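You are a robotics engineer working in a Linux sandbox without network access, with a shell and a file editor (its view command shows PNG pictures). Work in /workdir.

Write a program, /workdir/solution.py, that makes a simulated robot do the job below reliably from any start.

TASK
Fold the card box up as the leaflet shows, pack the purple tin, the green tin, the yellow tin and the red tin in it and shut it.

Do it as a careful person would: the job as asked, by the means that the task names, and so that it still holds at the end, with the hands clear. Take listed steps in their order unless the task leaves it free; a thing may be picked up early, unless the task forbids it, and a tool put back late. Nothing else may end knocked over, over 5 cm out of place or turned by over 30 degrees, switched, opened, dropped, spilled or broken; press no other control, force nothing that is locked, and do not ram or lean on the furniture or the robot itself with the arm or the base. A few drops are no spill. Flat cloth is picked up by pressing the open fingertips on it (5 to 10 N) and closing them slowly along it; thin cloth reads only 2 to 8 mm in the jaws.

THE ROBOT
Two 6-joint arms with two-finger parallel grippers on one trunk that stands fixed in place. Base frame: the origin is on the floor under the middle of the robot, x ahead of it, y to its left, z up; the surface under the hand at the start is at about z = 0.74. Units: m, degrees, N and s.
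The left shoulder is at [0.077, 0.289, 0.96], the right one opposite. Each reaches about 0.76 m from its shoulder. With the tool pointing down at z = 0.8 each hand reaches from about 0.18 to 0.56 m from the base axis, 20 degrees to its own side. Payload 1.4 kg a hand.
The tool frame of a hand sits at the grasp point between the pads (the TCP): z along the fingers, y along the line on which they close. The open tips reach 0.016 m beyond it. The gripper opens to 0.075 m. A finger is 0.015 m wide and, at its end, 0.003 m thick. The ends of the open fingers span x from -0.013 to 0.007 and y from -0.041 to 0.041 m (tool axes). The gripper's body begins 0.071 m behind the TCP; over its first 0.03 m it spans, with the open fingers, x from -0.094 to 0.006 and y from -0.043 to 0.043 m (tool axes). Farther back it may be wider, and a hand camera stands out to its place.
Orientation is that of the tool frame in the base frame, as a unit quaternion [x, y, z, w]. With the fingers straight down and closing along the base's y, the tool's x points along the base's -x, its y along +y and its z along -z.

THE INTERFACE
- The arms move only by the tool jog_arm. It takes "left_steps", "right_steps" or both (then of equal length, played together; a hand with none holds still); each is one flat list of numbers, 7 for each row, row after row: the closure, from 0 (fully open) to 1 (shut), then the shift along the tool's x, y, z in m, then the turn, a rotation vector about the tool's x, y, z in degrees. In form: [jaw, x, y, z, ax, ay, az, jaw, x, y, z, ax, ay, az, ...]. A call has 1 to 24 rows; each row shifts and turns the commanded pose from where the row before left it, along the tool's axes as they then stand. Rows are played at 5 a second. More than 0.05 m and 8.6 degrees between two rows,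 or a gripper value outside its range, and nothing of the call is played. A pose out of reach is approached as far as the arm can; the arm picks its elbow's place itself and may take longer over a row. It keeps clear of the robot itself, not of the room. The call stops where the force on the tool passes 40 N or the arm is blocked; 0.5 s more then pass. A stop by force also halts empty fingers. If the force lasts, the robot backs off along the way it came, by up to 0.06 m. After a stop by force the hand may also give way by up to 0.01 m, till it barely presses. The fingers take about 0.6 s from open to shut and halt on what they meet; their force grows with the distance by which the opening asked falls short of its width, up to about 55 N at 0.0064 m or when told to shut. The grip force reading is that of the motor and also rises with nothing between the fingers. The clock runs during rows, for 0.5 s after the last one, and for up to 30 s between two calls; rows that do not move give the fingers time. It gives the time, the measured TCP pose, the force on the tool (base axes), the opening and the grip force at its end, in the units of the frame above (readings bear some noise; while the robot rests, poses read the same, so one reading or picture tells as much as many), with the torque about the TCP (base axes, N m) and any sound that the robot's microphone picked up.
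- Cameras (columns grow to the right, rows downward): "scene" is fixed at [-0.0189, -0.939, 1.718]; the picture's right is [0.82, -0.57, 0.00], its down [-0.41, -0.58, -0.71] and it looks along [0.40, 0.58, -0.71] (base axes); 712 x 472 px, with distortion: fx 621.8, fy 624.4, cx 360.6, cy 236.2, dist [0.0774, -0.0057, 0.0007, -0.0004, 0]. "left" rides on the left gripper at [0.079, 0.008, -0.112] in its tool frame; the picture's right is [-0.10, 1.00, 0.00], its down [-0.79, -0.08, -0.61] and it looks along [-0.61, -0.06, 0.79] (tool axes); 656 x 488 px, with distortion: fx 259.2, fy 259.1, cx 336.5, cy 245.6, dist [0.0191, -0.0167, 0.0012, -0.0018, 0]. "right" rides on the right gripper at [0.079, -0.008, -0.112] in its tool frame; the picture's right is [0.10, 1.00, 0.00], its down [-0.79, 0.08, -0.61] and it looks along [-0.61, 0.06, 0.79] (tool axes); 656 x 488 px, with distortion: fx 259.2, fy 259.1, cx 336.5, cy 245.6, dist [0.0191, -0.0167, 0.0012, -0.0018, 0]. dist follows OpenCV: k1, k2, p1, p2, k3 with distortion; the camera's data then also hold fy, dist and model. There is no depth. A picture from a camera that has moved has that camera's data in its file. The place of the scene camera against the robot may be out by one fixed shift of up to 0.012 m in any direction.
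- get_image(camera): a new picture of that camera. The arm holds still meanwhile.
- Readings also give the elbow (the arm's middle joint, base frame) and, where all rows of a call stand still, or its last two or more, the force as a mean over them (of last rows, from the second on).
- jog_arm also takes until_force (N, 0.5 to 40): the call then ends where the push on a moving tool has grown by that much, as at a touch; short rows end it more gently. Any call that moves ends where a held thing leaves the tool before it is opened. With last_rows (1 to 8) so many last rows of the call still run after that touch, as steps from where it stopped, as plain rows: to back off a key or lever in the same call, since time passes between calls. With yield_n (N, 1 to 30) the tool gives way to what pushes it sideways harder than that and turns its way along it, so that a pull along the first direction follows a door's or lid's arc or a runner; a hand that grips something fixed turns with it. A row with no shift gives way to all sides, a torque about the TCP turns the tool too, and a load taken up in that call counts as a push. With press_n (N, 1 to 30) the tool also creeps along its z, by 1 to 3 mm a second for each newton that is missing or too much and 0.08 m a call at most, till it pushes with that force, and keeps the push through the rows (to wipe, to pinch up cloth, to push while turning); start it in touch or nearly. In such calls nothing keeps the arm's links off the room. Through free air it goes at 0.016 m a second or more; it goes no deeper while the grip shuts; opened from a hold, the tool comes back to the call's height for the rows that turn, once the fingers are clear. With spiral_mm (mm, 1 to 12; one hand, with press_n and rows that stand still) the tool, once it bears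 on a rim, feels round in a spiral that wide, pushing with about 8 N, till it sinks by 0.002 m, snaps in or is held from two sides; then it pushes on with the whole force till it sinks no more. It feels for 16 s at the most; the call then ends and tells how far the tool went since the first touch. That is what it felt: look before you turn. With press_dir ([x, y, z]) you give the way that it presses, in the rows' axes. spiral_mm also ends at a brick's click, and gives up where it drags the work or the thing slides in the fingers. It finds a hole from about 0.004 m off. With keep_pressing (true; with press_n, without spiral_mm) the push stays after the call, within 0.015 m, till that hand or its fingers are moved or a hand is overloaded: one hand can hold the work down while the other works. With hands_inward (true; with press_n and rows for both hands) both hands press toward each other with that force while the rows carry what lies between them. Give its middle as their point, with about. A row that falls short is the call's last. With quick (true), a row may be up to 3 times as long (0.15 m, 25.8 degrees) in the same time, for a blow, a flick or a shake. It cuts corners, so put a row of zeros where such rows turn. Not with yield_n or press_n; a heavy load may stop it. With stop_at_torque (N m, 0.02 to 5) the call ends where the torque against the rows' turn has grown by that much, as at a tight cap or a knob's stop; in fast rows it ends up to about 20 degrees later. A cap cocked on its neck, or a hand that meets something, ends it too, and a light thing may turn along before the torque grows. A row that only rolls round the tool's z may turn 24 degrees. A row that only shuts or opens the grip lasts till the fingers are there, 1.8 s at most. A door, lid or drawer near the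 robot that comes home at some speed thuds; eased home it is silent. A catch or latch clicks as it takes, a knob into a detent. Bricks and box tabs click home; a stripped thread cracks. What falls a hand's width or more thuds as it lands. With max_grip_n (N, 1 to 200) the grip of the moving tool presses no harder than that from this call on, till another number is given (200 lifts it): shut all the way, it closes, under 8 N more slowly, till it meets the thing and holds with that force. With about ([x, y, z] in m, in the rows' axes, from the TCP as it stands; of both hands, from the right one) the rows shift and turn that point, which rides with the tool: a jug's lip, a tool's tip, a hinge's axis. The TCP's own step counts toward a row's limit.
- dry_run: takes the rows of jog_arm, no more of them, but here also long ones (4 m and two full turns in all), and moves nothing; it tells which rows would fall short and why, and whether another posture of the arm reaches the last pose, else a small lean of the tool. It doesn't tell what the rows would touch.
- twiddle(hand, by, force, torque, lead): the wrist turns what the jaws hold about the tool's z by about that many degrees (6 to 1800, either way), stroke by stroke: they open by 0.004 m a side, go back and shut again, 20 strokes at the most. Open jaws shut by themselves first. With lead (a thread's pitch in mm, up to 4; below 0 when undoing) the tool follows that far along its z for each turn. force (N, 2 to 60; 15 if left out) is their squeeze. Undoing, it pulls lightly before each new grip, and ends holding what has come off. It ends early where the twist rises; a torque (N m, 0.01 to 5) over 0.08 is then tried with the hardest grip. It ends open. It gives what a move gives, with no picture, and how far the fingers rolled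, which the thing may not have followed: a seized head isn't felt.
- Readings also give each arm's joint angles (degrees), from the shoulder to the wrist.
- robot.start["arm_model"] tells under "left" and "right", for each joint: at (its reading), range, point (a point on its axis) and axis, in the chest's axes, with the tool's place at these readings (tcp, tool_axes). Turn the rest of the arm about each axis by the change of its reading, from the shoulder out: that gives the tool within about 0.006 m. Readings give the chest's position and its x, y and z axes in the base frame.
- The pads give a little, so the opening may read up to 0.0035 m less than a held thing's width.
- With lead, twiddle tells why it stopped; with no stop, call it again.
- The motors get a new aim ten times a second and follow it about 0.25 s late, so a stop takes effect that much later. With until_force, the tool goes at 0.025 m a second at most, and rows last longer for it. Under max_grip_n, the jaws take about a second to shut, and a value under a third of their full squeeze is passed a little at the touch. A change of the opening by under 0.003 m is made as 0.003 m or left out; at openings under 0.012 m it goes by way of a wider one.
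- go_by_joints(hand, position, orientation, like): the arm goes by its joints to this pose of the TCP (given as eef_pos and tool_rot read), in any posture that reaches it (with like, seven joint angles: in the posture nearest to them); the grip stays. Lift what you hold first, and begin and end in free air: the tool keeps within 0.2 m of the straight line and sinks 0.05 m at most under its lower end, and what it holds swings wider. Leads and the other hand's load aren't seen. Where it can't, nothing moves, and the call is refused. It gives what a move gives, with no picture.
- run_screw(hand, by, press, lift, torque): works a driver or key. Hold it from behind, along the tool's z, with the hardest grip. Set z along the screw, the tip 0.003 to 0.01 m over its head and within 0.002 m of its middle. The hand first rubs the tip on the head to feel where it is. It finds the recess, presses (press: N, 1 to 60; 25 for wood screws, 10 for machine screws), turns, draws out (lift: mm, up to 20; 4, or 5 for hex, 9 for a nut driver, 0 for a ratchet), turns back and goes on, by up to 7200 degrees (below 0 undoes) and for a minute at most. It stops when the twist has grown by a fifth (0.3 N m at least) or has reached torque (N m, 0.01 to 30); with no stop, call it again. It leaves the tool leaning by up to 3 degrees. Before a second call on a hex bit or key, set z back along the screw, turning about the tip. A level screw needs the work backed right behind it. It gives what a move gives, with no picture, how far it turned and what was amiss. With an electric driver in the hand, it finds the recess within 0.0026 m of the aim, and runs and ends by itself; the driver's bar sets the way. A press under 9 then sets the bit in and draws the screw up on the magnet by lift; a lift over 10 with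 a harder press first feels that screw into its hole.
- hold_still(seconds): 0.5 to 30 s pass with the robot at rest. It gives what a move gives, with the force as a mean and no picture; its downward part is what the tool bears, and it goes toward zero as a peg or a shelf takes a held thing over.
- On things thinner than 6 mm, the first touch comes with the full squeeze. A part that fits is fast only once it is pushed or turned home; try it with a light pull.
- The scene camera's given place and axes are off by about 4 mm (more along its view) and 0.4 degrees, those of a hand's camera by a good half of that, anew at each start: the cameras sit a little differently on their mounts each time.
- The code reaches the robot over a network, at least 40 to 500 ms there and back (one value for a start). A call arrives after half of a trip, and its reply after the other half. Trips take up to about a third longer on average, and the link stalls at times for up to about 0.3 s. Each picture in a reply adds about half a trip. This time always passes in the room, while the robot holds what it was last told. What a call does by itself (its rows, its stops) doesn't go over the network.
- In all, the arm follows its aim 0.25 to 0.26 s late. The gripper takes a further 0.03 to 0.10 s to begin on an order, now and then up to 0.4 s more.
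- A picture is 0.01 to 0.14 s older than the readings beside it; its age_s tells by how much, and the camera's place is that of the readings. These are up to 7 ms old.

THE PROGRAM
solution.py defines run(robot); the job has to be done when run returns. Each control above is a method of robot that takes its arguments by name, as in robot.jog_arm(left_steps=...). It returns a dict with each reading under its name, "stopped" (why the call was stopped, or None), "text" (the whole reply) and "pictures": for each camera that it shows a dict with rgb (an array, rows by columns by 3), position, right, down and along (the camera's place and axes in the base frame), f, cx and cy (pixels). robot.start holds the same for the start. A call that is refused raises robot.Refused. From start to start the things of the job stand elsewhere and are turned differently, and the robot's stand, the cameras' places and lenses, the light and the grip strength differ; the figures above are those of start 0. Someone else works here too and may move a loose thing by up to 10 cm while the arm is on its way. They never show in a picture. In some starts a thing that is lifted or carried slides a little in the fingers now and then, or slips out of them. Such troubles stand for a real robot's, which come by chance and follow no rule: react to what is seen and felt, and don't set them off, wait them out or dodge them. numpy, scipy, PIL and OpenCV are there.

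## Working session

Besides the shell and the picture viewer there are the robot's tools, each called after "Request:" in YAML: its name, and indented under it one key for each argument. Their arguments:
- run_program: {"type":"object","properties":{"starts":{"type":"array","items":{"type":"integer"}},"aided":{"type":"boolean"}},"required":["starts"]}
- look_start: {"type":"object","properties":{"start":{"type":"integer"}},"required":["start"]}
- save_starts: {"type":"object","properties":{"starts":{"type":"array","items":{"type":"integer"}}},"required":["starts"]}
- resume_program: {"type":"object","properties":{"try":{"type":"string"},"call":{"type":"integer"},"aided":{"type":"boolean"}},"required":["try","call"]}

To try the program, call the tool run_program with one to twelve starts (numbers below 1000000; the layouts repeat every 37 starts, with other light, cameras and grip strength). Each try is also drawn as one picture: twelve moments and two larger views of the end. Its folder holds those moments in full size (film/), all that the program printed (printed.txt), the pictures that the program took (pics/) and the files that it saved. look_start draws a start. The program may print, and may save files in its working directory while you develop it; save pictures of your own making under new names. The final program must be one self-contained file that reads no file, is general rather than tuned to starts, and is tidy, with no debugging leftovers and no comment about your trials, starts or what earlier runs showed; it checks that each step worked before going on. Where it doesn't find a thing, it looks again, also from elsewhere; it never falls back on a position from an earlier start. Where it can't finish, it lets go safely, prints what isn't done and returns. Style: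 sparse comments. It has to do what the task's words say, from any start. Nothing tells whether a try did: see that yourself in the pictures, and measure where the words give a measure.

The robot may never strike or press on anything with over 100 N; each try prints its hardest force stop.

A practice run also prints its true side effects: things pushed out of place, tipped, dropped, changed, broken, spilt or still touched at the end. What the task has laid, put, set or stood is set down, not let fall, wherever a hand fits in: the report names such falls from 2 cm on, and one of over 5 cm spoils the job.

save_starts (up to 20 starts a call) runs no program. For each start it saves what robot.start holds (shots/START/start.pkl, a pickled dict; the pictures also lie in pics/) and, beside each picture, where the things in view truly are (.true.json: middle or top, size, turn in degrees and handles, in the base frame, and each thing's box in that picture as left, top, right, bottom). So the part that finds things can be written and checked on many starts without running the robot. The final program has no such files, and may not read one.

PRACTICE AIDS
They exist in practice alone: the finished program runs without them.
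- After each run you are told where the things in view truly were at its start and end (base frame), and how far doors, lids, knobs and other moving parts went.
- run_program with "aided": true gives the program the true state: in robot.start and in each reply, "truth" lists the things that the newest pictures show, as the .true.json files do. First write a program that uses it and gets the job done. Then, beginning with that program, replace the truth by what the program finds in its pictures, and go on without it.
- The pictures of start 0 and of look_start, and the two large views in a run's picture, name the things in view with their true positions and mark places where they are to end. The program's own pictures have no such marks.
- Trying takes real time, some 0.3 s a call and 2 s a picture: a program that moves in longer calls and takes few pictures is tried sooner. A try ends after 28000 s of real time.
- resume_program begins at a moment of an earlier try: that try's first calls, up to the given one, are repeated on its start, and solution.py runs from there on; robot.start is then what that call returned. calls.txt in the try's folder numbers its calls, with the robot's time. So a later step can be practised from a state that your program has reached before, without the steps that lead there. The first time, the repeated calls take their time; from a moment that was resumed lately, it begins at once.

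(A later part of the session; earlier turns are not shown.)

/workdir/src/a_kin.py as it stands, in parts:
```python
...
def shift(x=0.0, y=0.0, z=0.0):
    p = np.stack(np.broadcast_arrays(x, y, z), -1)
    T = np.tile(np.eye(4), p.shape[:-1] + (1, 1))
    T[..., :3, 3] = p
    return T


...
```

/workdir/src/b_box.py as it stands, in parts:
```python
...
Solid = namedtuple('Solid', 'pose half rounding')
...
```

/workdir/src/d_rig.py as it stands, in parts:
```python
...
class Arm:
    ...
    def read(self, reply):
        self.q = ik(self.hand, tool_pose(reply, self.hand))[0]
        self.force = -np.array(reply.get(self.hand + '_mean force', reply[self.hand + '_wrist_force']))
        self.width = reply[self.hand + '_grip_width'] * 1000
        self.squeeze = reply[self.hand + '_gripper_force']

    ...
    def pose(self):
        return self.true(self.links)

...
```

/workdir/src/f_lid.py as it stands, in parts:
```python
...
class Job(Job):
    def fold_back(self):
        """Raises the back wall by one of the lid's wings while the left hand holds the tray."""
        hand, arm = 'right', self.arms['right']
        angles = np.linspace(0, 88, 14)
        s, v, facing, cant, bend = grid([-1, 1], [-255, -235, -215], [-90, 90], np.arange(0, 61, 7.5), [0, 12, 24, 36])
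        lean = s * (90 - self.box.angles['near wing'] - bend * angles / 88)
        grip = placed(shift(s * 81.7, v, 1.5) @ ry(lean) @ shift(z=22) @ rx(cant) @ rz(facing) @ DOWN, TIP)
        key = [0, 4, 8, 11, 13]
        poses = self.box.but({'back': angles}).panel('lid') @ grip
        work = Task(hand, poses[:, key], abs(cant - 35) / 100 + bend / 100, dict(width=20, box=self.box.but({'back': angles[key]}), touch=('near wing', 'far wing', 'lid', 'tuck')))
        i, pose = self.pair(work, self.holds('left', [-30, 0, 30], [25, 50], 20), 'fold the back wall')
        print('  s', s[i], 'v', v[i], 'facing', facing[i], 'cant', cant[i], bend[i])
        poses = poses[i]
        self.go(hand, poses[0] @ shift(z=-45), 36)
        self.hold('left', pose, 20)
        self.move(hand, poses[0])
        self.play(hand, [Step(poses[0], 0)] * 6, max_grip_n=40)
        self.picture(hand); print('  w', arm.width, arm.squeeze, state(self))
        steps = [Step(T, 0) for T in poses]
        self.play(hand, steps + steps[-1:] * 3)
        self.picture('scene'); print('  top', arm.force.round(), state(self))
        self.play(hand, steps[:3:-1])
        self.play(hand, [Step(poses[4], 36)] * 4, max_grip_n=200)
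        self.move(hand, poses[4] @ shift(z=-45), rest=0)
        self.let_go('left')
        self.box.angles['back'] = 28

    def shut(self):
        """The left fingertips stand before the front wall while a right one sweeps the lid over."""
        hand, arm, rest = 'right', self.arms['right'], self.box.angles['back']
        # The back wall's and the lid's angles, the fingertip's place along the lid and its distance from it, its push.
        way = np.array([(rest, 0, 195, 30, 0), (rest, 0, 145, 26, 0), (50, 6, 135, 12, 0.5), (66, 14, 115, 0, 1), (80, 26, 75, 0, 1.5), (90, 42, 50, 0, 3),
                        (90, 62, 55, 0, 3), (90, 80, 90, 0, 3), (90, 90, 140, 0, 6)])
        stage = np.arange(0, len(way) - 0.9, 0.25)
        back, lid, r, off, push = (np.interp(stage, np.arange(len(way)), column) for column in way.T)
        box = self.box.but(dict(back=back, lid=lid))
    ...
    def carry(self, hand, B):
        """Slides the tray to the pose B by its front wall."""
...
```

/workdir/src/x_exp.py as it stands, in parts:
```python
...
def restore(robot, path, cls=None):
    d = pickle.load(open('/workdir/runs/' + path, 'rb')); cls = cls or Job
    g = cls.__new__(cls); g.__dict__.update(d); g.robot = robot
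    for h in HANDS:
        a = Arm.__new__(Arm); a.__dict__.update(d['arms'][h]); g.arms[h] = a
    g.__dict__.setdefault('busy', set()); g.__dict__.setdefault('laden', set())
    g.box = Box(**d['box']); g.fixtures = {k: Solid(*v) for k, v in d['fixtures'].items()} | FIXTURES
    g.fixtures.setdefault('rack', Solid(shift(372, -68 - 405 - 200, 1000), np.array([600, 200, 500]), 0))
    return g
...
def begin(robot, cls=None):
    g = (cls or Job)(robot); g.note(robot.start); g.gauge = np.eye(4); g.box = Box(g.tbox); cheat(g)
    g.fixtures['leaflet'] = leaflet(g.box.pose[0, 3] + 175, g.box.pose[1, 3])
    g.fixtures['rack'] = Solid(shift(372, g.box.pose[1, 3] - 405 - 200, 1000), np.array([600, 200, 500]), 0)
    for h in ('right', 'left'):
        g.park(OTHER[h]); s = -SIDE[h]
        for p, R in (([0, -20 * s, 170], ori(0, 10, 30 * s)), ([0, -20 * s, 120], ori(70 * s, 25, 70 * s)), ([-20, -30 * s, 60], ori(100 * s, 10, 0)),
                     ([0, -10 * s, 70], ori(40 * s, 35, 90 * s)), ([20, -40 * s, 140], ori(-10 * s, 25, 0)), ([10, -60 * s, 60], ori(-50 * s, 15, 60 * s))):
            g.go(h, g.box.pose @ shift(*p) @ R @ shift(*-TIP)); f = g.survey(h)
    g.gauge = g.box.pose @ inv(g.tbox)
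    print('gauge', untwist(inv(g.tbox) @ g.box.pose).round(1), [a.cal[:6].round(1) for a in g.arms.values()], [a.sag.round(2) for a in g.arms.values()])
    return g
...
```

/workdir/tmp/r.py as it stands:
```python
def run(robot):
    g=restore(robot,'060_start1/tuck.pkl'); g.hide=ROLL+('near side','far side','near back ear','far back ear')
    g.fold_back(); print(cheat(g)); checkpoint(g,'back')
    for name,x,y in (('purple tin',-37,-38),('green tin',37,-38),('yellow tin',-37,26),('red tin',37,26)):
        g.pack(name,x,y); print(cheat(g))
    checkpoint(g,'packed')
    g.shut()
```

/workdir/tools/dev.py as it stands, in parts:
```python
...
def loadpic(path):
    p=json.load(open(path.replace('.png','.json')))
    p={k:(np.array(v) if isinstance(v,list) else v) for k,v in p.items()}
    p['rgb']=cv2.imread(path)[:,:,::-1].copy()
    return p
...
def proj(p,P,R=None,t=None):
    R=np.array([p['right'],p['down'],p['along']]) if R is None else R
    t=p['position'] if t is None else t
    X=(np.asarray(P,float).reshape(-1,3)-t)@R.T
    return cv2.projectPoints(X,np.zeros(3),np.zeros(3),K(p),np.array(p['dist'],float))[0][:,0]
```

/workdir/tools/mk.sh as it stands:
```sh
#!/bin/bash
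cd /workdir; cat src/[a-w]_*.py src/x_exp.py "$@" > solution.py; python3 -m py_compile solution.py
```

View /workdir/tmp/m.png

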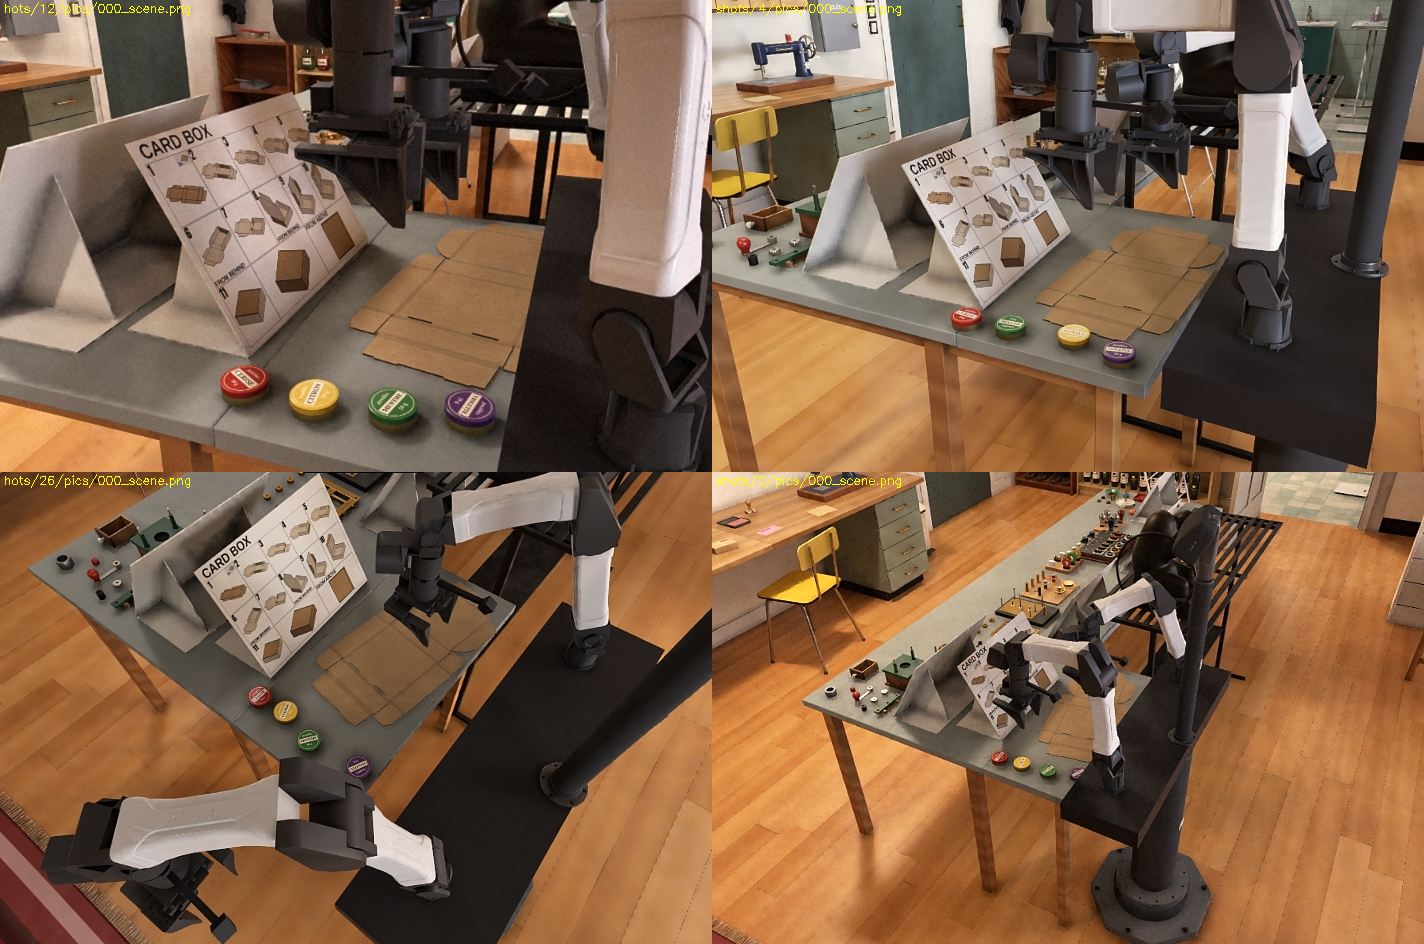

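```bash
cd /workdir; ls runs/059_start38/pics | head -5; cat runs/059_start38/pics/*scene.json | head -c 600; echo; ls runs/060_start1/pics | tr '\n' ' '; python3 - <<'E'
import sys,glob; sys.path.insert(0,'tools')
from dev import *
P=np.array([[0.2,-0.445,0.92],[0.5,-0.445,0.92]])
for f in sorted(glob.glob('runs/*_start1/pics/*.png')):
    if 'scene' in f: continue
    try: p=loadpic(f)
    except Exception as e: continue
    if (((P-p['position'])@p['along'])>0.1).all():
        uv=proj(p,P)
        if (uv>20).all() and (uv[:,0]<630).all() and (uv[:,1]<470).all(): print(f,uv.round().tolist(),(p['position']*1000).round())
E
```

```text
000_left.json
000_left.png
000_right.json
000_right.png
000_scene.json
{"position": [-0.3118, -0.8195, 1.6103], "right": [0.809, -0.5878, 0.0], "down": [-0.344, -0.4734, -0.8109], "along": [0.4767, 0.656, -0.5852], "f": 621.8, "cx": 360.6, "cy": 236.2, "fy": 624.4, "dist": [0.0774, -0.0057, 0.0007, -0.0004, 0], "model": "radial", "age_s": 0.051}{"position": [-0.3118, -0.8195, 1.6103], "right": [0.809, -0.5878, 0.0], "down": [-0.344, -0.4734, -0.8109], "along": [0.4767, 0.656, -0.5852], "f": 621.8, "cx": 360.6, "cy": 236.2, "fy": 624.4, "dist": [0.0774, -0.0057, 0.0007, -0.0004, 0], "model": "radial", "age_s": 0.025}{"position": [-0.3118, -0.8195, 1.6103], "right"
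364_scene.json 364_scene.png 372_scene.json 372_scene.png 381_scene.json 381_scene.png 389_scene.json 389_scene.png 391_scene.json 391_scene.png 392_scene.json 392_scene.png 405_right.json 405_right.png 410_right.json 410_right.png 414_right.json 414_right.png 418_right.json 418_right.png 419_right.json 419_right.png 423_right.json 423_right.png 424_scene.json 424_scene.png 435_scene.json 435_scene.png 443_scene.json 443_scene.png 445_scene.json 445_scene.png 446_scene.json 446_scene.png 458_right.json 458_right.png 462_right.json 462_right.png 466_right.json 466_right.png 470_right.json 470_right.png 474_right.json 474_right.png 475_scene.json 475_scene.png 485_scene.json 485_scene.png 493_scene.json 493_scene.png 495_scene.json 495_scene.png 496_scene.json 496_scene.png 507_right.json 507_right.png 511_right.json 511_right.png 515_right.json 515_right.png 519_right.json 519_right.png 520_right.json 520_right.png 525_right.json 525_right.png 526_scene.json 526_scene.png runs/004_start1/pics/053_left.png [[66.0, 464.0], [276.0, 463.0]] [333. 139. 945.]
runs/004_start1/pics/061_left.png [[229.0, 454.0], [408.0, 446.0]] [370. 110. 986.]
runs/004_start1/pics/079_left.png [[275.0, 406.0], [417.0, 343.0]] [391. 120. 907.]
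runs/004_start1/pics/149_right.png [[564.0, 139.0], [152.0, 436.0]] [213.  45. 869.]
runs/004_start1/pics/174_right.png [[184.0, 445.0], [433.0, 445.0]] [ 320.  -62. 1022.]
runs/006_start1/pics/005_left.png [[285.0, 387.0], [431.0, 380.0]] [462. 132. 806.]
runs/007_start1/pics/005_left.png [[289.0, 383.0], [437.0, 386.0]] [452. 129. 806.]
runs/008_start1/pics/006_left.png [[284.0, 445.0], [454.0, 449.0]] [454. 118. 829.]
runs/009_start1/pics/006_left.png [[328.0, 393.0], [488.0, 396.0]] [378. 136. 805.]
runs/010_start1/pics/024_left.png [[199.0, 366.0], [369.0, 354.0]] [352.  74. 947.]
runs/010_start1/pics/029_left.png [[83.0, 286.0], [267.0, 363.0]] [326.  63. 883.]
runs/010_start1/pics/041_left.png [[309.0, 385.0], [465.0, 380.0]] [372. 125. 812.]
runs/010_start1/pics/043_left.png [[310.0, 384.0], [465.0, 380.0]] [372. 124. 808.]
runs/010_start1/pics/045_left.png [[311.0, 386.0], [466.0, 383.0]] [370. 127. 805.]
runs/011_start1/pics/046_left.png [[311.0, 386.0], [466.0, 383.0]] [370. 127. 805.]
runs/012_start1/pics/047_left.png [[311.0, 386.0], [466.0, 383.0]] [370. 127. 805.]
runs/013_start1/pics/047_left.png [[311.0, 386.0], [466.0, 383.0]] [370. 127. 805.]
runs/013_start1/pics/053_left.png [[342.0, 359.0], [468.0, 352.0]] [329. 254. 851.]
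runs/013_start1/pics/055_left.png [[342.0, 359.0], [468.0, 352.0]] [329. 254. 851.]
runs/013_start1/pics/058_left.png [[342.0, 359.0], [468.0, 352.0]] [329. 254. 851.]
runs/013_start1/pics/060_left.png [[342.0, 358.0], [469.0, 352.0]] [329. 254. 851.]
runs/013_start1/pics/062_left.png [[342.0, 358.0], [469.0, 352.0]] [329. 254. 851.]
runs/013_start1/pics/065_left.png [[342.0, 358.0], [469.0, 352.0]] [329. 254. 851.]
runs/013_start1/pics/067_left.png [[342.0, 358.0], [469.0, 352.0]] [329. 254. 851.]
runs/013_start1/pics/069_left.png [[342.0, 358.0], [469.0, 352.0]] [329. 254. 851.]
runs/013_start1/pics/072_left.png [[342.0, 358.0], [469.0, 352.0]] [329. 254. 851.]
runs/013_start1/pics/074_left.png [[342.0, 358.0], [469.0, 352.0]] [329. 254. 851.]
runs/013_start1/pics/076_left.png [[342.0, 358.0], [469.0, 352.0]] [329. 254. 851.]
runs/013_start1/pics/079_left.png [[342.0, 358.0], [469.0, 352.0]] [329. 254. 851.]
runs/013_start1/pics/081_left.png [[342.0, 358.0], [469.0, 352.0]] [329. 254. 851.]
runs/013_start1/pics/084_left.png [[342.0, 358.0], [469.0, 352.0]] [329. 254. 851.]
runs/013_start1/pics/086_left.png [[342.0, 358.0], [469.0, 351.0]] [329. 254. 851.]
runs/014_start1/pics/054_left.png [[342.0, 358.0], [468.0, 352.0]] [329. 254. 851.]
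runs/014_start1/pics/058_left.png [[342.0, 358.0], [468.0, 352.0]] [329. 254. 851.]
runs/014_start1/pics/060_left.png [[342.0, 358.0], [468.0, 352.0]] [329. 254. 851.]
runs/014_start1/pics/063_left.png [[342.0, 358.0], [468.0, 352.0]] [329. 254. 851.]
runs/014_start1/pics/065_left.png [[342.0, 358.0], [468.0, 351.0]] [329. 254. 851.]
runs/014_start1/pics/069_left.png [[342.0, 358.0], [469.0, 351.0]] [329. 254. 851.]
runs/014_start1/pics/073_left.png [[342.0, 358.0], [469.0, 351.0]] [329. 254. 851.]
runs/014_start1/pics/075_left.png [[342.0, 358.0], [469.0, 351.0]] [329. 254. 851.]
runs/014_start1/pics/078_left.png [[342.0, 358.0], [469.0, 351.0]] [329. 254. 851.]
runs/014_start1/pics/080_left.png [[342.0, 358.0], [469.0, 351.0]] [328. 254. 851.]
runs/014_start1/pics/083_left.png [[342.0, 358.0], [469.0, 351.0]] [328. 254. 851.]
runs/014_start1/pics/088_left.png [[342.0, 358.0], [469.0, 351.0]] [328. 254. 851.]
runs/014_start1/pics/090_left.png [[342.0, 358.0], [469.0, 351.0]] [328. 254. 851.]
runs/014_start1/pics/093_left.png [[342.0, 358.0], [469.0, 351.0]] [328. 254. 851.]
runs/014_start1/pics/095_left.png [[342.0, 358.0], [469.0, 351.0]] [328. 254. 851.]
runs/015_start1/pics/055_left.png [[342.0, 358.0], [469.0, 352.0]] [328. 254. 851.]
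runs/015_start1/pics/060_left.png [[342.0, 358.0], [469.0, 352.0]] [328. 254. 851.]
runs/015_start1/pics/066_left.png [[342.0, 358.0], [469.0, 352.0]] [328. 254. 851.]
runs/015_start1/pics/070_left.png [[342.0, 358.0], [469.0, 352.0]] [328. 253. 851.]
runs/015_start1/pics/073_left.png [[342.0, 358.0], [469.0, 352.0]] [328. 253. 851.]
runs/015_start1/pics/075_left.png [[342.0, 358.0], [469.0, 351.0]] [328. 253. 851.]
runs/015_start1/pics/080_left.png [[342.0, 358.0], [469.0, 351.0]] [328. 253. 851.]
runs/015_start1/pics/084_left.png [[342.0, 358.0], [469.0, 351.0]] [328. 253. 851.]
runs/015_start1/pics/091_left.png [[342.0, 358.0], [469.0, 351.0]] [328. 254. 851.]
runs/015_start1/pics/094_left.png [[342.0, 358.0], [469.0, 351.0]] [328. 254. 851.]
runs/015_start1/pics/098_left.png [[342.0, 358.0], [469.0, 351.0]] [328. 254. 851.]
runs/015_start1/pics/100_left.png [[342.0, 358.0], [469.0, 351.0]] [328. 253. 851.]
runs/015_start1/pics/105_left.png [[342.0, 358.0], [469.0, 351.0]] [328. 253. 851.]
runs/015_start1/pics/109_left.png [[342.0, 357.0], [469.0, 351.0]] [328. 253. 851.]
runs/015_start1/pics/115_left.png [[343.0, 357.0], [469.0, 351.0]] [328. 253. 851.]
runs/015_start1/pics/120_left.png [[343.0, 357.0], [469.0, 351.0]] [328. 253. 851.]
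runs/015_start1/pics/123_left.png [[343.0, 357.0], [469.0, 351.0]] [328. 253. 851.]
runs/015_start1/pics/125_left.png [[343.0, 357.0], [469.0, 351.0]] [328. 253. 851.]
runs/016_start1/pics/085_left.png [[342.0, 358.0], [469.0, 352.0]] [328. 254. 851.]
runs/017_start1/pics/055_left.png [[342.0, 358.0], [469.0, 352.0]] [328. 254. 851.]
runs/017_start1/pics/057_left.png [[342.0, 358.0], [469.0, 352.0]] [328. 254. 851.]
runs/017_start1/pics/060_left.png [[342.0, 358.0], [469.0, 352.0]] [328. 254. 851.]
runs/017_start1/pics/062_left.png [[342.0, 358.0], [469.0, 352.0]] [328. 254. 851.]
runs/017_start1/pics/065_left.png [[342.0, 358.0], [469.0, 352.0]] [328. 253. 851.]
runs/017_start1/pics/067_left.png [[342.0, 358.0], [469.0, 352.0]] [328. 253. 851.]
runs/017_start1/pics/070_left.png [[342.0, 358.0], [469.0, 351.0]] [328. 253. 851.]
runs/017_start1/pics/072_left.png [[342.0, 358.0], [469.0, 351.0]] [328. 253. 851.]
runs/017_start1/pics/074_left.png [[342.0, 358.0], [469.0, 351.0]] [328. 253. 851.]
runs/017_start1/pics/077_left.png [[342.0, 358.0], [469.0, 351.0]] [328. 253. 851.]
runs/017_start1/pics/079_left.png [[342.0, 358.0], [469.0, 351.0]] [328. 253. 851.]
runs/018_start1/pics/080_left.png [[342.0, 358.0], [469.0, 351.0]] [328. 253. 851.]
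runs/018_start1/pics/086_left.png [[342.0, 358.0], [469.0, 351.0]] [328. 253. 851.]
runs/018_start1/pics/088_left.png [[342.0, 358.0], [469.0, 351.0]] [328. 253. 851.]
runs/018_start1/pics/091_left.png [[342.0, 358.0], [469.0, 351.0]] [328. 253. 851.]
runs/018_start1/pics/093_left.png [[342.0, 358.0], [469.0, 351.0]] [328. 253. 851.]
runs/018_start1/pics/095_left.png [[342.0, 358.0], [469.0, 351.0]] [328. 253. 851.]
runs/018_start1/pics/097_left.png [[342.0, 358.0], [469.0, 351.0]] [328. 253. 851.]
runs/018_start1/pics/099_left.png [[342.0, 358.0], [469.0, 351.0]] [328. 253. 851.]
runs/018_start1/pics/102_left.png [[342.0, 358.0], [469.0, 351.0]] [328. 253. 851.]
runs/018_start1/pics/104_left.png [[342.0, 358.0], [469.0, 351.0]] [328. 253. 851.]
runs/018_start1/pics/106_left.png [[342.0, 358.0], [469.0, 351.0]] [328. 253. 851.]
runs/018_start1/pics/108_left.png [[342.0, 358.0], [469.0, 351.0]] [328. 253. 851.]
runs/018_start1/pics/110_left.png [[342.0, 358.0], [469.0, 351.0]] [328. 253. 851.]
runs/018_start1/pics/113_left.png [[342.0, 358.0], [469.0, 351.0]] [328. 253. 851.]
runs/018_start1/pics/115_left.png [[342.0, 357.0], [469.0, 351.0]] [328. 253. 851.]
runs/018_start1/pics/117_left.png [[342.0, 357.0], [469.0, 351.0]] [328. 253. 851.]
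runs/019_start1/pics/119_left.png [[342.0, 358.0], [469.0, 351.0]] [329. 253. 851.]
runs/019_start1/pics/126_left.png [[305.0, 394.0], [463.0, 394.0]] [386. 120. 804.]
runs/020_start1/pics/125_left.png [[294.0, 384.0], [455.0, 378.0]] [398.  95. 816.]
runs/020_start1/pics/127_left.png [[296.0, 390.0], [458.0, 386.0]] [396.  98. 809.]
runs/020_start1/pics/129_left.png [[297.0, 395.0], [460.0, 394.0]] [393. 101. 807.]
runs/020_start1/pics/131_left.png [[294.0, 394.0], [457.0, 391.0]] [396. 100. 808.]
runs/020_start1/pics/134_left.png [[298.0, 396.0], [462.0, 397.0]] [391. 101. 806.]
runs/020_start1/pics/136_left.png [[297.0, 398.0], [460.0, 398.0]] [392. 103. 805.]
runs/020_start1/pics/138_left.png [[298.0, 395.0], [462.0, 393.0]] [393.  98. 807.]
runs/020_start1/pics/140_left.png [[297.0, 392.0], [460.0, 389.0]] [396.  97. 810.]
runs/020_start1/pics/142_left.png [[298.0, 386.0], [461.0, 381.0]] [395.  93. 814.]
runs/021_start1/pics/128_left.png [[305.0, 394.0], [463.0, 394.0]] [386. 120. 804.]
runs/022_start1/pics/174_left.png [[278.0, 401.0], [434.0, 404.0]] [437. 118. 802.]
runs/022_start1/pics/180_left.png [[279.0, 400.0], [435.0, 403.0]] [437. 118. 802.]
runs/022_start1/pics/182_left.png [[279.0, 400.0], [435.0, 403.0]] [437. 117. 802.]
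runs/022_start1/pics/185_left.png [[284.0, 397.0], [439.0, 400.0]] [438. 117. 801.]
runs/022_start1/pics/187_left.png [[284.0, 397.0], [439.0, 400.0]] [438. 117. 801.]
runs/022_start1/pics/189_left.png [[288.0, 384.0], [441.0, 382.0]] [447. 113. 806.]
runs/022_start1/pics/192_left.png [[290.0, 382.0], [441.0, 380.0]] [447. 113. 805.]
runs/022_start1/pics/194_left.png [[292.0, 378.0], [443.0, 375.0]] [450. 113. 805.]
runs/022_start1/pics/196_left.png [[294.0, 377.0], [444.0, 373.0]] [454. 115. 805.]
runs/023_start1/pics/175_left.png [[282.0, 375.0], [429.0, 378.0]] [438. 126. 792.]
runs/023_start1/pics/181_left.png [[282.0, 375.0], [429.0, 377.0]] [438. 126. 792.]
runs/023_start1/pics/183_left.png [[282.0, 375.0], [429.0, 377.0]] [438. 126. 792.]
runs/023_start1/pics/185_left.png [[282.0, 375.0], [428.0, 377.0]] [438. 126. 792.]
runs/023_start1/pics/187_left.png [[282.0, 375.0], [428.0, 377.0]] [438. 126. 791.]
runs/023_start1/pics/190_left.png [[281.0, 374.0], [428.0, 377.0]] [439. 126. 791.]
runs/023_start1/pics/193_left.png [[281.0, 374.0], [428.0, 376.0]] [439. 126. 791.]
runs/023_start1/pics/195_left.png [[281.0, 374.0], [428.0, 376.0]] [439. 126. 791.]
runs/023_start1/pics/197_left.png [[281.0, 374.0], [428.0, 376.0]] [439. 126. 791.]
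runs/023_start1/pics/199_left.png [[281.0, 374.0], [428.0, 376.0]] [439. 126. 791.]
runs/023_start1/pics/203_left.png [[281.0, 374.0], [428.0, 376.0]] [439. 126. 791.]
runs/023_start1/pics/205_left.png [[281.0, 374.0], [428.0, 376.0]] [439. 126. 791.]
runs/023_start1/pics/207_left.png [[281.0, 374.0], [428.0, 376.0]] [439. 126. 791.]
runs/023_start1/pics/209_left.png [[281.0, 374.0], [428.0, 376.0]] [439. 126. 791.]
runs/023_start1/pics/211_left.png [[281.0, 374.0], [428.0, 376.0]] [439. 126. 791.]
runs/023_start1/pics/213_left.png [[281.0, 374.0], [428.0, 376.0]] [439. 125. 792.]
runs/023_start1/pics/217_left.png [[281.0, 374.0], [428.0, 376.0]] [439. 126. 791.]
runs/024_start1/pics/055_left.png [[342.0, 358.0], [469.0, 352.0]] [328. 254. 851.]
runs/024_start1/pics/057_left.png [[342.0, 358.0], [469.0, 352.0]] [328. 254. 851.]
runs/024_start1/pics/060_left.png [[342.0, 358.0], [469.0, 352.0]] [328. 254. 851.]
runs/024_start1/pics/062_left.png [[342.0, 358.0], [469.0, 352.0]] [328. 253. 851.]
runs/024_start1/pics/064_left.png [[342.0, 358.0], [469.0, 352.0]] [328. 254. 851.]
runs/024_start1/pics/066_left.png [[342.0, 358.0], [469.0, 352.0]] [328. 254. 851.]
runs/024_start1/pics/069_left.png [[342.0, 358.0], [469.0, 352.0]] [328. 254. 851.]
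runs/024_start1/pics/071_left.png [[342.0, 358.0], [469.0, 352.0]] [328. 253. 851.]
runs/024_start1/pics/073_left.png [[342.0, 358.0], [469.0, 352.0]] [328. 253. 851.]
runs/024_start1/pics/075_left.png [[342.0, 358.0], [469.0, 352.0]] [328. 253. 851.]
runs/024_start1/pics/078_left.png [[342.0, 358.0], [469.0, 352.0]] [328. 253. 851.]
runs/024_start1/pics/080_left.png [[342.0, 358.0], [469.0, 351.0]] [328. 253. 851.]
runs/025_start1/pics/057_left.png [[308.0, 247.0], [426.0, 238.0]] [399. 214. 966.]
runs/025_start1/pics/060_left.png [[308.0, 247.0], [426.0, 238.0]] [400. 214. 966.]
runs/025_start1/pics/063_left.png [[308.0, 247.0], [426.0, 238.0]] [400. 214. 966.]
runs/025_start1/pics/066_left.png [[308.0, 247.0], [426.0, 238.0]] [400. 214. 966.]
runs/025_start1/pics/069_left.png [[308.0, 247.0], [426.0, 238.0]] [400. 214. 966.]
runs/027_start1/pics/024_left.png [[196.0, 371.0], [368.0, 357.0]] [348.  74. 942.]
runs/027_start1/pics/029_left.png [[85.0, 281.0], [267.0, 358.0]] [329.  63. 886.]
runs/027_start1/pics/039_left.png [[337.0, 377.0], [469.0, 367.0]] [332. 239. 937.]
runs/030_start1/pics/041_left.png [[338.0, 358.0], [456.0, 350.0]] [345. 297. 925.]
runs/030_start1/pics/048_left.png [[339.0, 357.0], [457.0, 350.0]] [345. 296. 925.]
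runs/030_start1/pics/050_left.png [[339.0, 357.0], [457.0, 350.0]] [345. 296. 925.]
runs/030_start1/pics/052_left.png [[339.0, 357.0], [457.0, 350.0]] [345. 296. 925.]
runs/030_start1/pics/055_left.png [[339.0, 357.0], [457.0, 350.0]] [345. 296. 925.]
runs/030_start1/pics/057_left.png [[339.0, 357.0], [457.0, 350.0]] [345. 296. 925.]
runs/030_start1/pics/058_left.png [[339.0, 357.0], [457.0, 350.0]] [345. 296. 925.]
runs/030_start1/pics/065_left.png [[339.0, 357.0], [457.0, 350.0]] [346. 296. 925.]
runs/030_start1/pics/067_left.png [[339.0, 357.0], [457.0, 350.0]] [346. 296. 925.]
runs/030_start1/pics/069_left.png [[339.0, 357.0], [457.0, 350.0]] [346. 296. 925.]
runs/030_start1/pics/072_left.png [[339.0, 357.0], [457.0, 350.0]] [346. 296. 925.]
runs/030_start1/pics/074_left.png [[339.0, 357.0], [457.0, 350.0]] [346. 296. 925.]
runs/030_start1/pics/076_left.png [[339.0, 357.0], [457.0, 350.0]] [346. 296. 925.]
runs/030_start1/pics/079_left.png [[339.0, 357.0], [458.0, 350.0]] [345. 296. 925.]
runs/030_start1/pics/081_left.png [[339.0, 357.0], [457.0, 350.0]] [345. 296. 925.]
runs/030_start1/pics/082_left.png [[339.0, 357.0], [457.0, 350.0]] [345. 296. 925.]
runs/030_start1/pics/088_left.png [[339.0, 357.0], [457.0, 350.0]] [345. 296. 925.]
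runs/030_start1/pics/090_left.png [[339.0, 357.0], [457.0, 350.0]] [345. 296. 925.]
runs/030_start1/pics/093_left.png [[339.0, 357.0], [457.0, 350.0]] [345. 296. 925.]
runs/030_start1/pics/095_left.png [[339.0, 357.0], [457.0, 350.0]] [345. 296. 925.]
runs/030_start1/pics/097_left.png [[339.0, 357.0], [457.0, 350.0]] [345. 296. 925.]
runs/030_start1/pics/099_left.png [[339.0, 357.0], [457.0, 350.0]] [345. 296. 925.]
runs/030_start1/pics/102_left.png [[339.0, 357.0], [457.0, 350.0]] [345. 296. 925.]
runs/030_start1/pics/104_left.png [[339.0, 357.0], [457.0, 350.0]] [345. 296. 925.]
runs/031_start1/pics/041_left.png [[338.0, 357.0], [456.0, 349.0]] [345. 297. 926.]
runs/031_start1/pics/050_left.png [[339.0, 357.0], [457.0, 349.0]] [344. 297. 925.]
runs/031_start1/pics/054_left.png [[339.0, 357.0], [457.0, 349.0]] [345. 297. 925.]
runs/031_start1/pics/057_left.png [[339.0, 357.0], [457.0, 349.0]] [345. 297. 925.]
runs/031_start1/pics/060_left.png [[339.0, 357.0], [457.0, 349.0]] [345. 297. 925.]
runs/031_start1/pics/062_left.png [[339.0, 357.0], [457.0, 349.0]] [345. 297. 925.]
runs/031_start1/pics/067_left.png [[339.0, 357.0], [457.0, 349.0]] [345. 297. 925.]
runs/031_start1/pics/068_left.png [[339.0, 357.0], [457.0, 349.0]] [345. 297. 925.]
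runs/031_start1/pics/077_left.png [[339.0, 357.0], [457.0, 349.0]] [345. 297. 925.]
runs/031_start1/pics/081_left.png [[339.0, 357.0], [457.0, 349.0]] [345. 297. 925.]
runs/031_start1/pics/084_left.png [[339.0, 357.0], [457.0, 349.0]] [345. 297. 925.]
runs/031_start1/pics/087_left.png [[339.0, 357.0], [457.0, 349.0]] [345. 297. 925.]
runs/031_start1/pics/089_left.png [[339.0, 357.0], [457.0, 349.0]] [345. 297. 925.]
runs/031_start1/pics/094_left.png [[339.0, 357.0], [457.0, 349.0]] [345. 297. 925.]
runs/031_start1/pics/095_left.png [[339.0, 357.0], [457.0, 349.0]] [345. 297. 925.]
runs/031_start1/pics/103_left.png [[339.0, 357.0], [457.0, 349.0]] [345. 297. 925.]
runs/031_start1/pics/106_left.png [[339.0, 357.0], [457.0, 349.0]] [344. 297. 925.]
runs/031_start1/pics/110_left.png [[339.0, 357.0], [457.0, 349.0]] [344. 297. 925.]
runs/031_start1/pics/112_left.png [[339.0, 357.0], [457.0, 349.0]] [344. 297. 925.]
runs/031_start1/pics/114_left.png [[339.0, 357.0], [457.0, 349.0]] [344. 297. 925.]
runs/031_start1/pics/119_left.png [[339.0, 357.0], [457.0, 349.0]] [344. 297. 925.]
runs/031_start1/pics/120_left.png [[339.0, 357.0], [457.0, 349.0]] [344. 297. 925.]
runs/031_start1/pics/128_left.png [[339.0, 357.0], [457.0, 350.0]] [344. 297. 924.]
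runs/031_start1/pics/131_left.png [[339.0, 357.0], [457.0, 350.0]] [344. 297. 924.]
runs/031_start1/pics/135_left.png [[339.0, 357.0], [457.0, 350.0]] [344. 297. 924.]
runs/031_start1/pics/137_left.png [[339.0, 357.0], [457.0, 350.0]] [344. 297. 924.]
runs/031_start1/pics/139_left.png [[339.0, 357.0], [457.0, 350.0]] [344. 297. 924.]
runs/031_start1/pics/144_left.png [[339.0, 357.0], [457.0, 350.0]] [344. 297. 924.]
runs/032_start1/pics/041_left.png [[338.0, 358.0], [456.0, 350.0]] [345. 297. 925.]
runs/032_start1/pics/050_left.png [[338.0, 358.0], [457.0, 350.0]] [345. 297. 925.]
runs/032_start1/pics/054_left.png [[338.0, 358.0], [457.0, 350.0]] [345. 297. 925.]
runs/032_start1/pics/057_left.png [[339.0, 358.0], [457.0, 350.0]] [345. 297. 925.]
runs/032_start1/pics/060_left.png [[339.0, 358.0], [457.0, 350.0]] [345. 297. 925.]
runs/032_start1/pics/062_left.png [[339.0, 358.0], [457.0, 350.0]] [345. 297. 924.]
runs/032_start1/pics/066_left.png [[339.0, 357.0], [457.0, 350.0]] [345. 297. 924.]
runs/032_start1/pics/067_left.png [[339.0, 357.0], [457.0, 350.0]] [345. 297. 924.]
runs/032_start1/pics/076_left.png [[339.0, 357.0], [457.0, 350.0]] [345. 297. 924.]
runs/032_start1/pics/079_left.png [[339.0, 357.0], [457.0, 350.0]] [345. 297. 924.]
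runs/032_start1/pics/083_left.png [[339.0, 357.0], [457.0, 350.0]] [344. 297. 924.]
runs/032_start1/pics/085_left.png [[339.0, 357.0], [457.0, 350.0]] [344. 297. 924.]
runs/032_start1/pics/087_left.png [[339.0, 357.0], [457.0, 350.0]] [344. 297. 924.]
runs/032_start1/pics/091_left.png [[339.0, 357.0], [457.0, 350.0]] [344. 297. 924.]
runs/032_start1/pics/092_left.png [[339.0, 357.0], [457.0, 350.0]] [344. 297. 924.]
runs/032_start1/pics/100_left.png [[339.0, 357.0], [457.0, 350.0]] [344. 297. 924.]
runs/032_start1/pics/104_left.png [[339.0, 357.0], [457.0, 350.0]] [344. 297. 924.]
runs/032_start1/pics/107_left.png [[339.0, 357.0], [457.0, 350.0]] [344. 297. 924.]
runs/032_start1/pics/109_left.png [[339.0, 357.0], [457.0, 350.0]] [344. 297. 924.]
runs/032_start1/pics/112_left.png [[339.0, 357.0], [457.0, 350.0]] [344. 297. 924.]
runs/032_start1/pics/115_left.png [[339.0, 357.0], [457.0, 350.0]] [344. 297. 924.]
runs/032_start1/pics/116_left.png [[339.0, 357.0], [457.0, 350.0]] [344. 297. 924.]
runs/032_start1/pics/124_left.png [[339.0, 357.0], [457.0, 350.0]] [344. 297. 924.]
runs/032_start1/pics/128_left.png [[339.0, 357.0], [457.0, 350.0]] [344. 297. 924.]
runs/032_start1/pics/131_left.png [[339.0, 357.0], [457.0, 350.0]] [344. 297. 924.]
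runs/032_start1/pics/133_left.png [[339.0, 357.0], [457.0, 350.0]] [344. 297. 924.]
runs/032_start1/pics/136_left.png [[339.0, 357.0], [457.0, 350.0]] [344. 297. 924.]
runs/032_start1/pics/139_left.png [[339.0, 357.0], [457.0, 350.0]] [344. 297. 924.]
runs/038_start1/pics/149_left.png [[222.0, 320.0], [345.0, 334.0]] [270. 220. 813.]
runs/038_start1/pics/151_left.png [[255.0, 329.0], [378.0, 330.0]] [312. 214. 815.]
runs/038_start1/pics/153_left.png [[292.0, 332.0], [418.0, 319.0]] [345. 194. 819.]
runs/038_start1/pics/155_left.png [[331.0, 335.0], [463.0, 308.0]] [361. 169. 821.]
runs/038_start1/pics/157_left.png [[373.0, 335.0], [517.0, 290.0]] [367. 143. 823.]
runs/038_start1/pics/159_left.png [[421.0, 330.0], [585.0, 260.0]] [365. 120. 827.]
runs/038_start1/pics/188_left.png [[53.0, 292.0], [102.0, 432.0]] [353.  81. 885.]
runs/040_start1/pics/173_left.png [[355.0, 337.0], [492.0, 321.0]] [350. 187. 810.]
runs/040_start1/pics/176_left.png [[358.0, 356.0], [512.0, 348.0]] [318. 151. 809.]
runs/040_start1/pics/180_left.png [[349.0, 320.0], [483.0, 301.0]] [352. 188. 855.]
runs/040_start1/pics/193_left.png [[269.0, 341.0], [403.0, 349.0]] [460. 151. 805.]
runs/040_start1/pics/195_left.png [[247.0, 363.0], [393.0, 367.0]] [463. 116. 812.]
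runs/040_start1/pics/199_left.png [[268.0, 323.0], [399.0, 328.0]] [460. 154. 851.]
runs/041_start1/pics/175_left.png [[357.0, 337.0], [495.0, 320.0]] [343. 190. 810.]
runs/041_start1/pics/178_left.png [[357.0, 343.0], [508.0, 326.0]] [327. 142. 810.]
runs/041_start1/pics/182_left.png [[352.0, 320.0], [486.0, 301.0]] [344. 193. 855.]
runs/041_start1/pics/195_left.png [[189.0, 350.0], [332.0, 349.0]] [449. 162. 813.]
runs/041_start1/pics/197_left.png [[244.0, 353.0], [389.0, 357.0]] [472. 108. 812.]
runs/041_start1/pics/202_left.png [[196.0, 327.0], [336.0, 327.0]] [447. 162. 857.]
runs/056_start1/pics/434_right.png [[145.0, 454.0], [358.0, 465.0]] [ 246. -134.  969.]
```

```bash
cd /workdir; python3 - <<'E'
import sys,glob; sys.path.insert(0,'tools')
from dev import *
out=[]
for f in ('runs/004_start1/pics/149_right.png','runs/025_start1/pics/057_left.png'):
    p=loadpic(f); im=p['rgb'][:,:,::-1].copy()
    im=np.clip(im.astype(float)**0.8*3.2,0,255).astype(np.uint8)
    for (z,y,x0,x1),c in zip(((.85,-.405,.089,.614),(.9,-.432,.07,.562),(.95,-.458,.05,.51)),((0,0,255),(0,255,0),(255,0,0))):
        uv=proj(p,[[x,y,z] for x in np.linspace(x0,x1,15)])
        for u in uv:
            if abs(u).max()<2000: cv2.circle(im,tuple(u.round().astype(int)),2,c,-1)
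    out.append(im)
cv2.imwrite('tmp/m.png',np.hstack(out))
E
```

```text
(no output)
```

View /workdir/tmp/m.png

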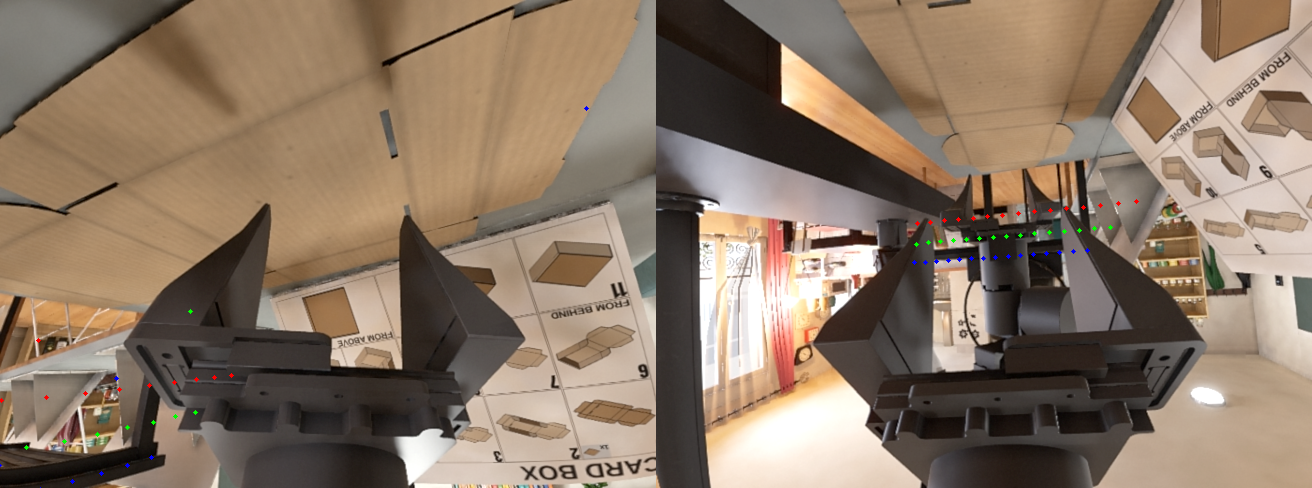

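```bash
cd /workdir
grep -n "def fold_back" -A32 src/old/f_lid_air.py; grep -v "^  plan\|^  land" runs/054_start1/printed.txt | head -20 | cut -c1-200
```

```text
17:    def fold_back(self, B):
18-        """Takes the tray by a side, slides it to the pose B and tips it over its back crease while the table keeps the lid flat."""
19-        hand, arm = 'right', self.arms['right']
20-        G = B @ CREASES['back']
21-        angles = np.r_[0, np.linspace(0, 91, 14)]
22-        trays = np.concatenate([[self.box.pose], G @ ry(angles[1:]) @ inv(G) @ B])
23-        s, v, facing, cant = grid([-1, 1], [-50, -25, 0, 25, 50], [-90, 90], np.arange(5, 56, 5))
24-        grip = placed(shift(s * WALL, v, 27) @ rx(-cant) @ rz(facing) @ DOWN, TIP)
25-        key = [0, 1, 5, 8, 11, 14]
26-        box = Box(trays[key], self.box.angles | {'back': angles[key]})
27-        i = self.choose(hand, trays[key] @ grip, 20, abs(cant - 30) / 100 + abs(v) / 150, 'fold the back wall', box=box, touch=('near side', 'far side'))
28-        print('  s', s[i], 'v', v[i], 'facing', facing[i], 'cant', cant[i])
29-        poses = trays @ grip[i, 0]
30-        heel = (inv(poses[1]) @ G)[:3, 3]
31-        self.go(hand, shift(z=45) @ poses[0], 36)
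32-        self.move(hand, poses[0])
33-        self.play(hand, [Step(poses[0], 0)] * 6, max_grip_n=40)
34-        self.move(hand, shift(z=2) @ poses[1], pace=12, rest=2)
35-        self.box.pose = B
36-        self.picture('scene'); print('  w', arm.width, arm.squeeze, state(self))
37-        steps = [Step(T, 0, np.array([0, 0, -4.0 * min(1, a / 10)]), heel) for a, T in zip(angles[1:], poses[1:])]
38-        self.play(hand, steps[:7] + steps[6:7])
39-        self.picture('scene'); print('  half', arm.force.round(), state(self))
40-        self.play(hand, steps[7:] + steps[-1:] * 3)
41-        self.picture('scene'); print('  top', arm.force.round(), state(self))
42-        self.play(hand, steps[::-1] + steps[:1] * 2)
43-        self.play(hand, [Step(poses[1], 30)] * 4, max_grip_n=200)
44-        self.let_go(hand, 50)
45-        self.box.angles['back'] = 46
46-
47-    def carry(self, hand, B):
48-        """Slides the tray to the pose B by its front wall."""
49-        trays = np.array([self.box.pose, B])
  s [-1] v [0] facing [90] cant [15]
  w 2.2 36.3 box d(-4 -7 -2.9) t0 
  half [-2. -0. -3.] box d(-9 -45 -1.9) t37 back=37
  top [-0.  1. -9.] box d(4 -95 -2.9) t84 back=84
box d(2 7 0.2) t0 back=28
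  hold left [ 1. 43.  4.] tilt 12 [ -1.   0. -23.]
checkpoint back call 336
  first [40] last [14] cant [56] [1] [27]
   in w60.3 f0 [ 1. -0. -1.] box d(0 -0 -0.0) t0 back~28 lid=-1
   deep w19.6 f0 [ 0.  1. -1.] box d(0 -0 -0.0) t0 back~28 lid=4
   pinched w2.6 f22 [-2. -0. -2.] box d(0 -0 -0.0) t0 back~28 nw=-1 lid=8
   half w2.6 f22 [ 2.  2. -2.] box d(0 -0 -0.0) t0 back~28 nw=55 lid=9
   most w2.6 f22 [ 4.  1. -1.] box d(0 -0 -0.0) t0 back~28 nw=114 lid=4 tuck=-8
   out w36.6 f0 [ 0. -0.  1.] box d(0 -0 -0.0) t0 back=30 nw=61
  why right 21 rack[0]=-0.47 tuck[7]=0.08 lid[7]=1.59
  why right 20 rack[0]=-0.85 tuck[7]=0.22 trunk[4]=0.58
Traceback (most recent call last):
```

```bash
cd /workdir; python3 - <<'E'
import re
old=open('src/old/f_lid_air.py').read()
new=old[old.index('    def fold_back(self, B):'):old.index('    def carry(self, hand, B):')]
s=open('src/f_lid.py').read()
a,b=s.index('    def fold_back(self):'),s.index('    def shut(self):')
open('src/old/fold_back_wing.py','w').write(s[a:b])
s=s[:a]+new.replace("self.box.angles['back'] = 46","self.box.angles['back'] = 28")+s[b:]
open('src/f_lid.py','w').write(s)
s=open('src/x_exp.py').read()
s=s.replace("g.fixtures.setdefault('rack', Solid(shift(372, -68 - 405 - 200, 1000), np.array([600, 200, 500]), 0))","g.fixtures['rack'] = Solid(shift(372, g.__dict__.get('y0', -68) - 378 - 200, 1000), np.array([600, 200, 500]), 0)")
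s=s.replace("g.fixtures['rack'] = Solid(shift(372, g.box.pose[1, 3] - 405 - 200, 1000)","g.y0 = g.box.pose[1, 3]; g.fixtures['rack'] = Solid(shift(372, g.y0 - 378 - 200, 1000)")
open('src/x_exp.py','w').write(s)
E
sed -i 's/g.fold_back();/g.fold_back(g.box.pose);/' tmp/r.py; tools/mk.sh tmp/r.py; time python3 tools/mock.py 1 2>&1 | cut -c1-150 | grep -v "^   *-\?[0-9]"
```

```text
  why right 79 top[2]=-0.06 front[2]=0.02 inner[2]=0.08
  why right 59 front[3]=-0.13 top[4]=-0.10 j4[0]=0.04
Traceback (most recent call last):
  File "/workdir/tools/mock.py", line 35, in <module>
    S.run(m); print('rows',m.rows)
    ~~~~~^^^
  File "/workdir/solution.py", line 1243, in run
    g.fold_back(g.box.pose); print(cheat(g)); checkpoint(g,'back')
    ~~~~~~~~~~~^^^^^^^^^^^^
  File "/workdir/solution.py", line 1001, in fold_back
    i = self.choose(hand, trays[key] @ grip, 20, abs(cant - 30) / 100 + abs(v) / 150, 'fold the back wall', box=box, touch=('near side', 'far side'))
  File "/workdir/solution.py", line 564, in choose
    raise Trouble(f'found no way for the {hand} hand to {what}')
solution.Trouble: found no way for the right hand to fold the back wall
real	0m1.698s
user	0m0.975s
sys	0m0.220s
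```

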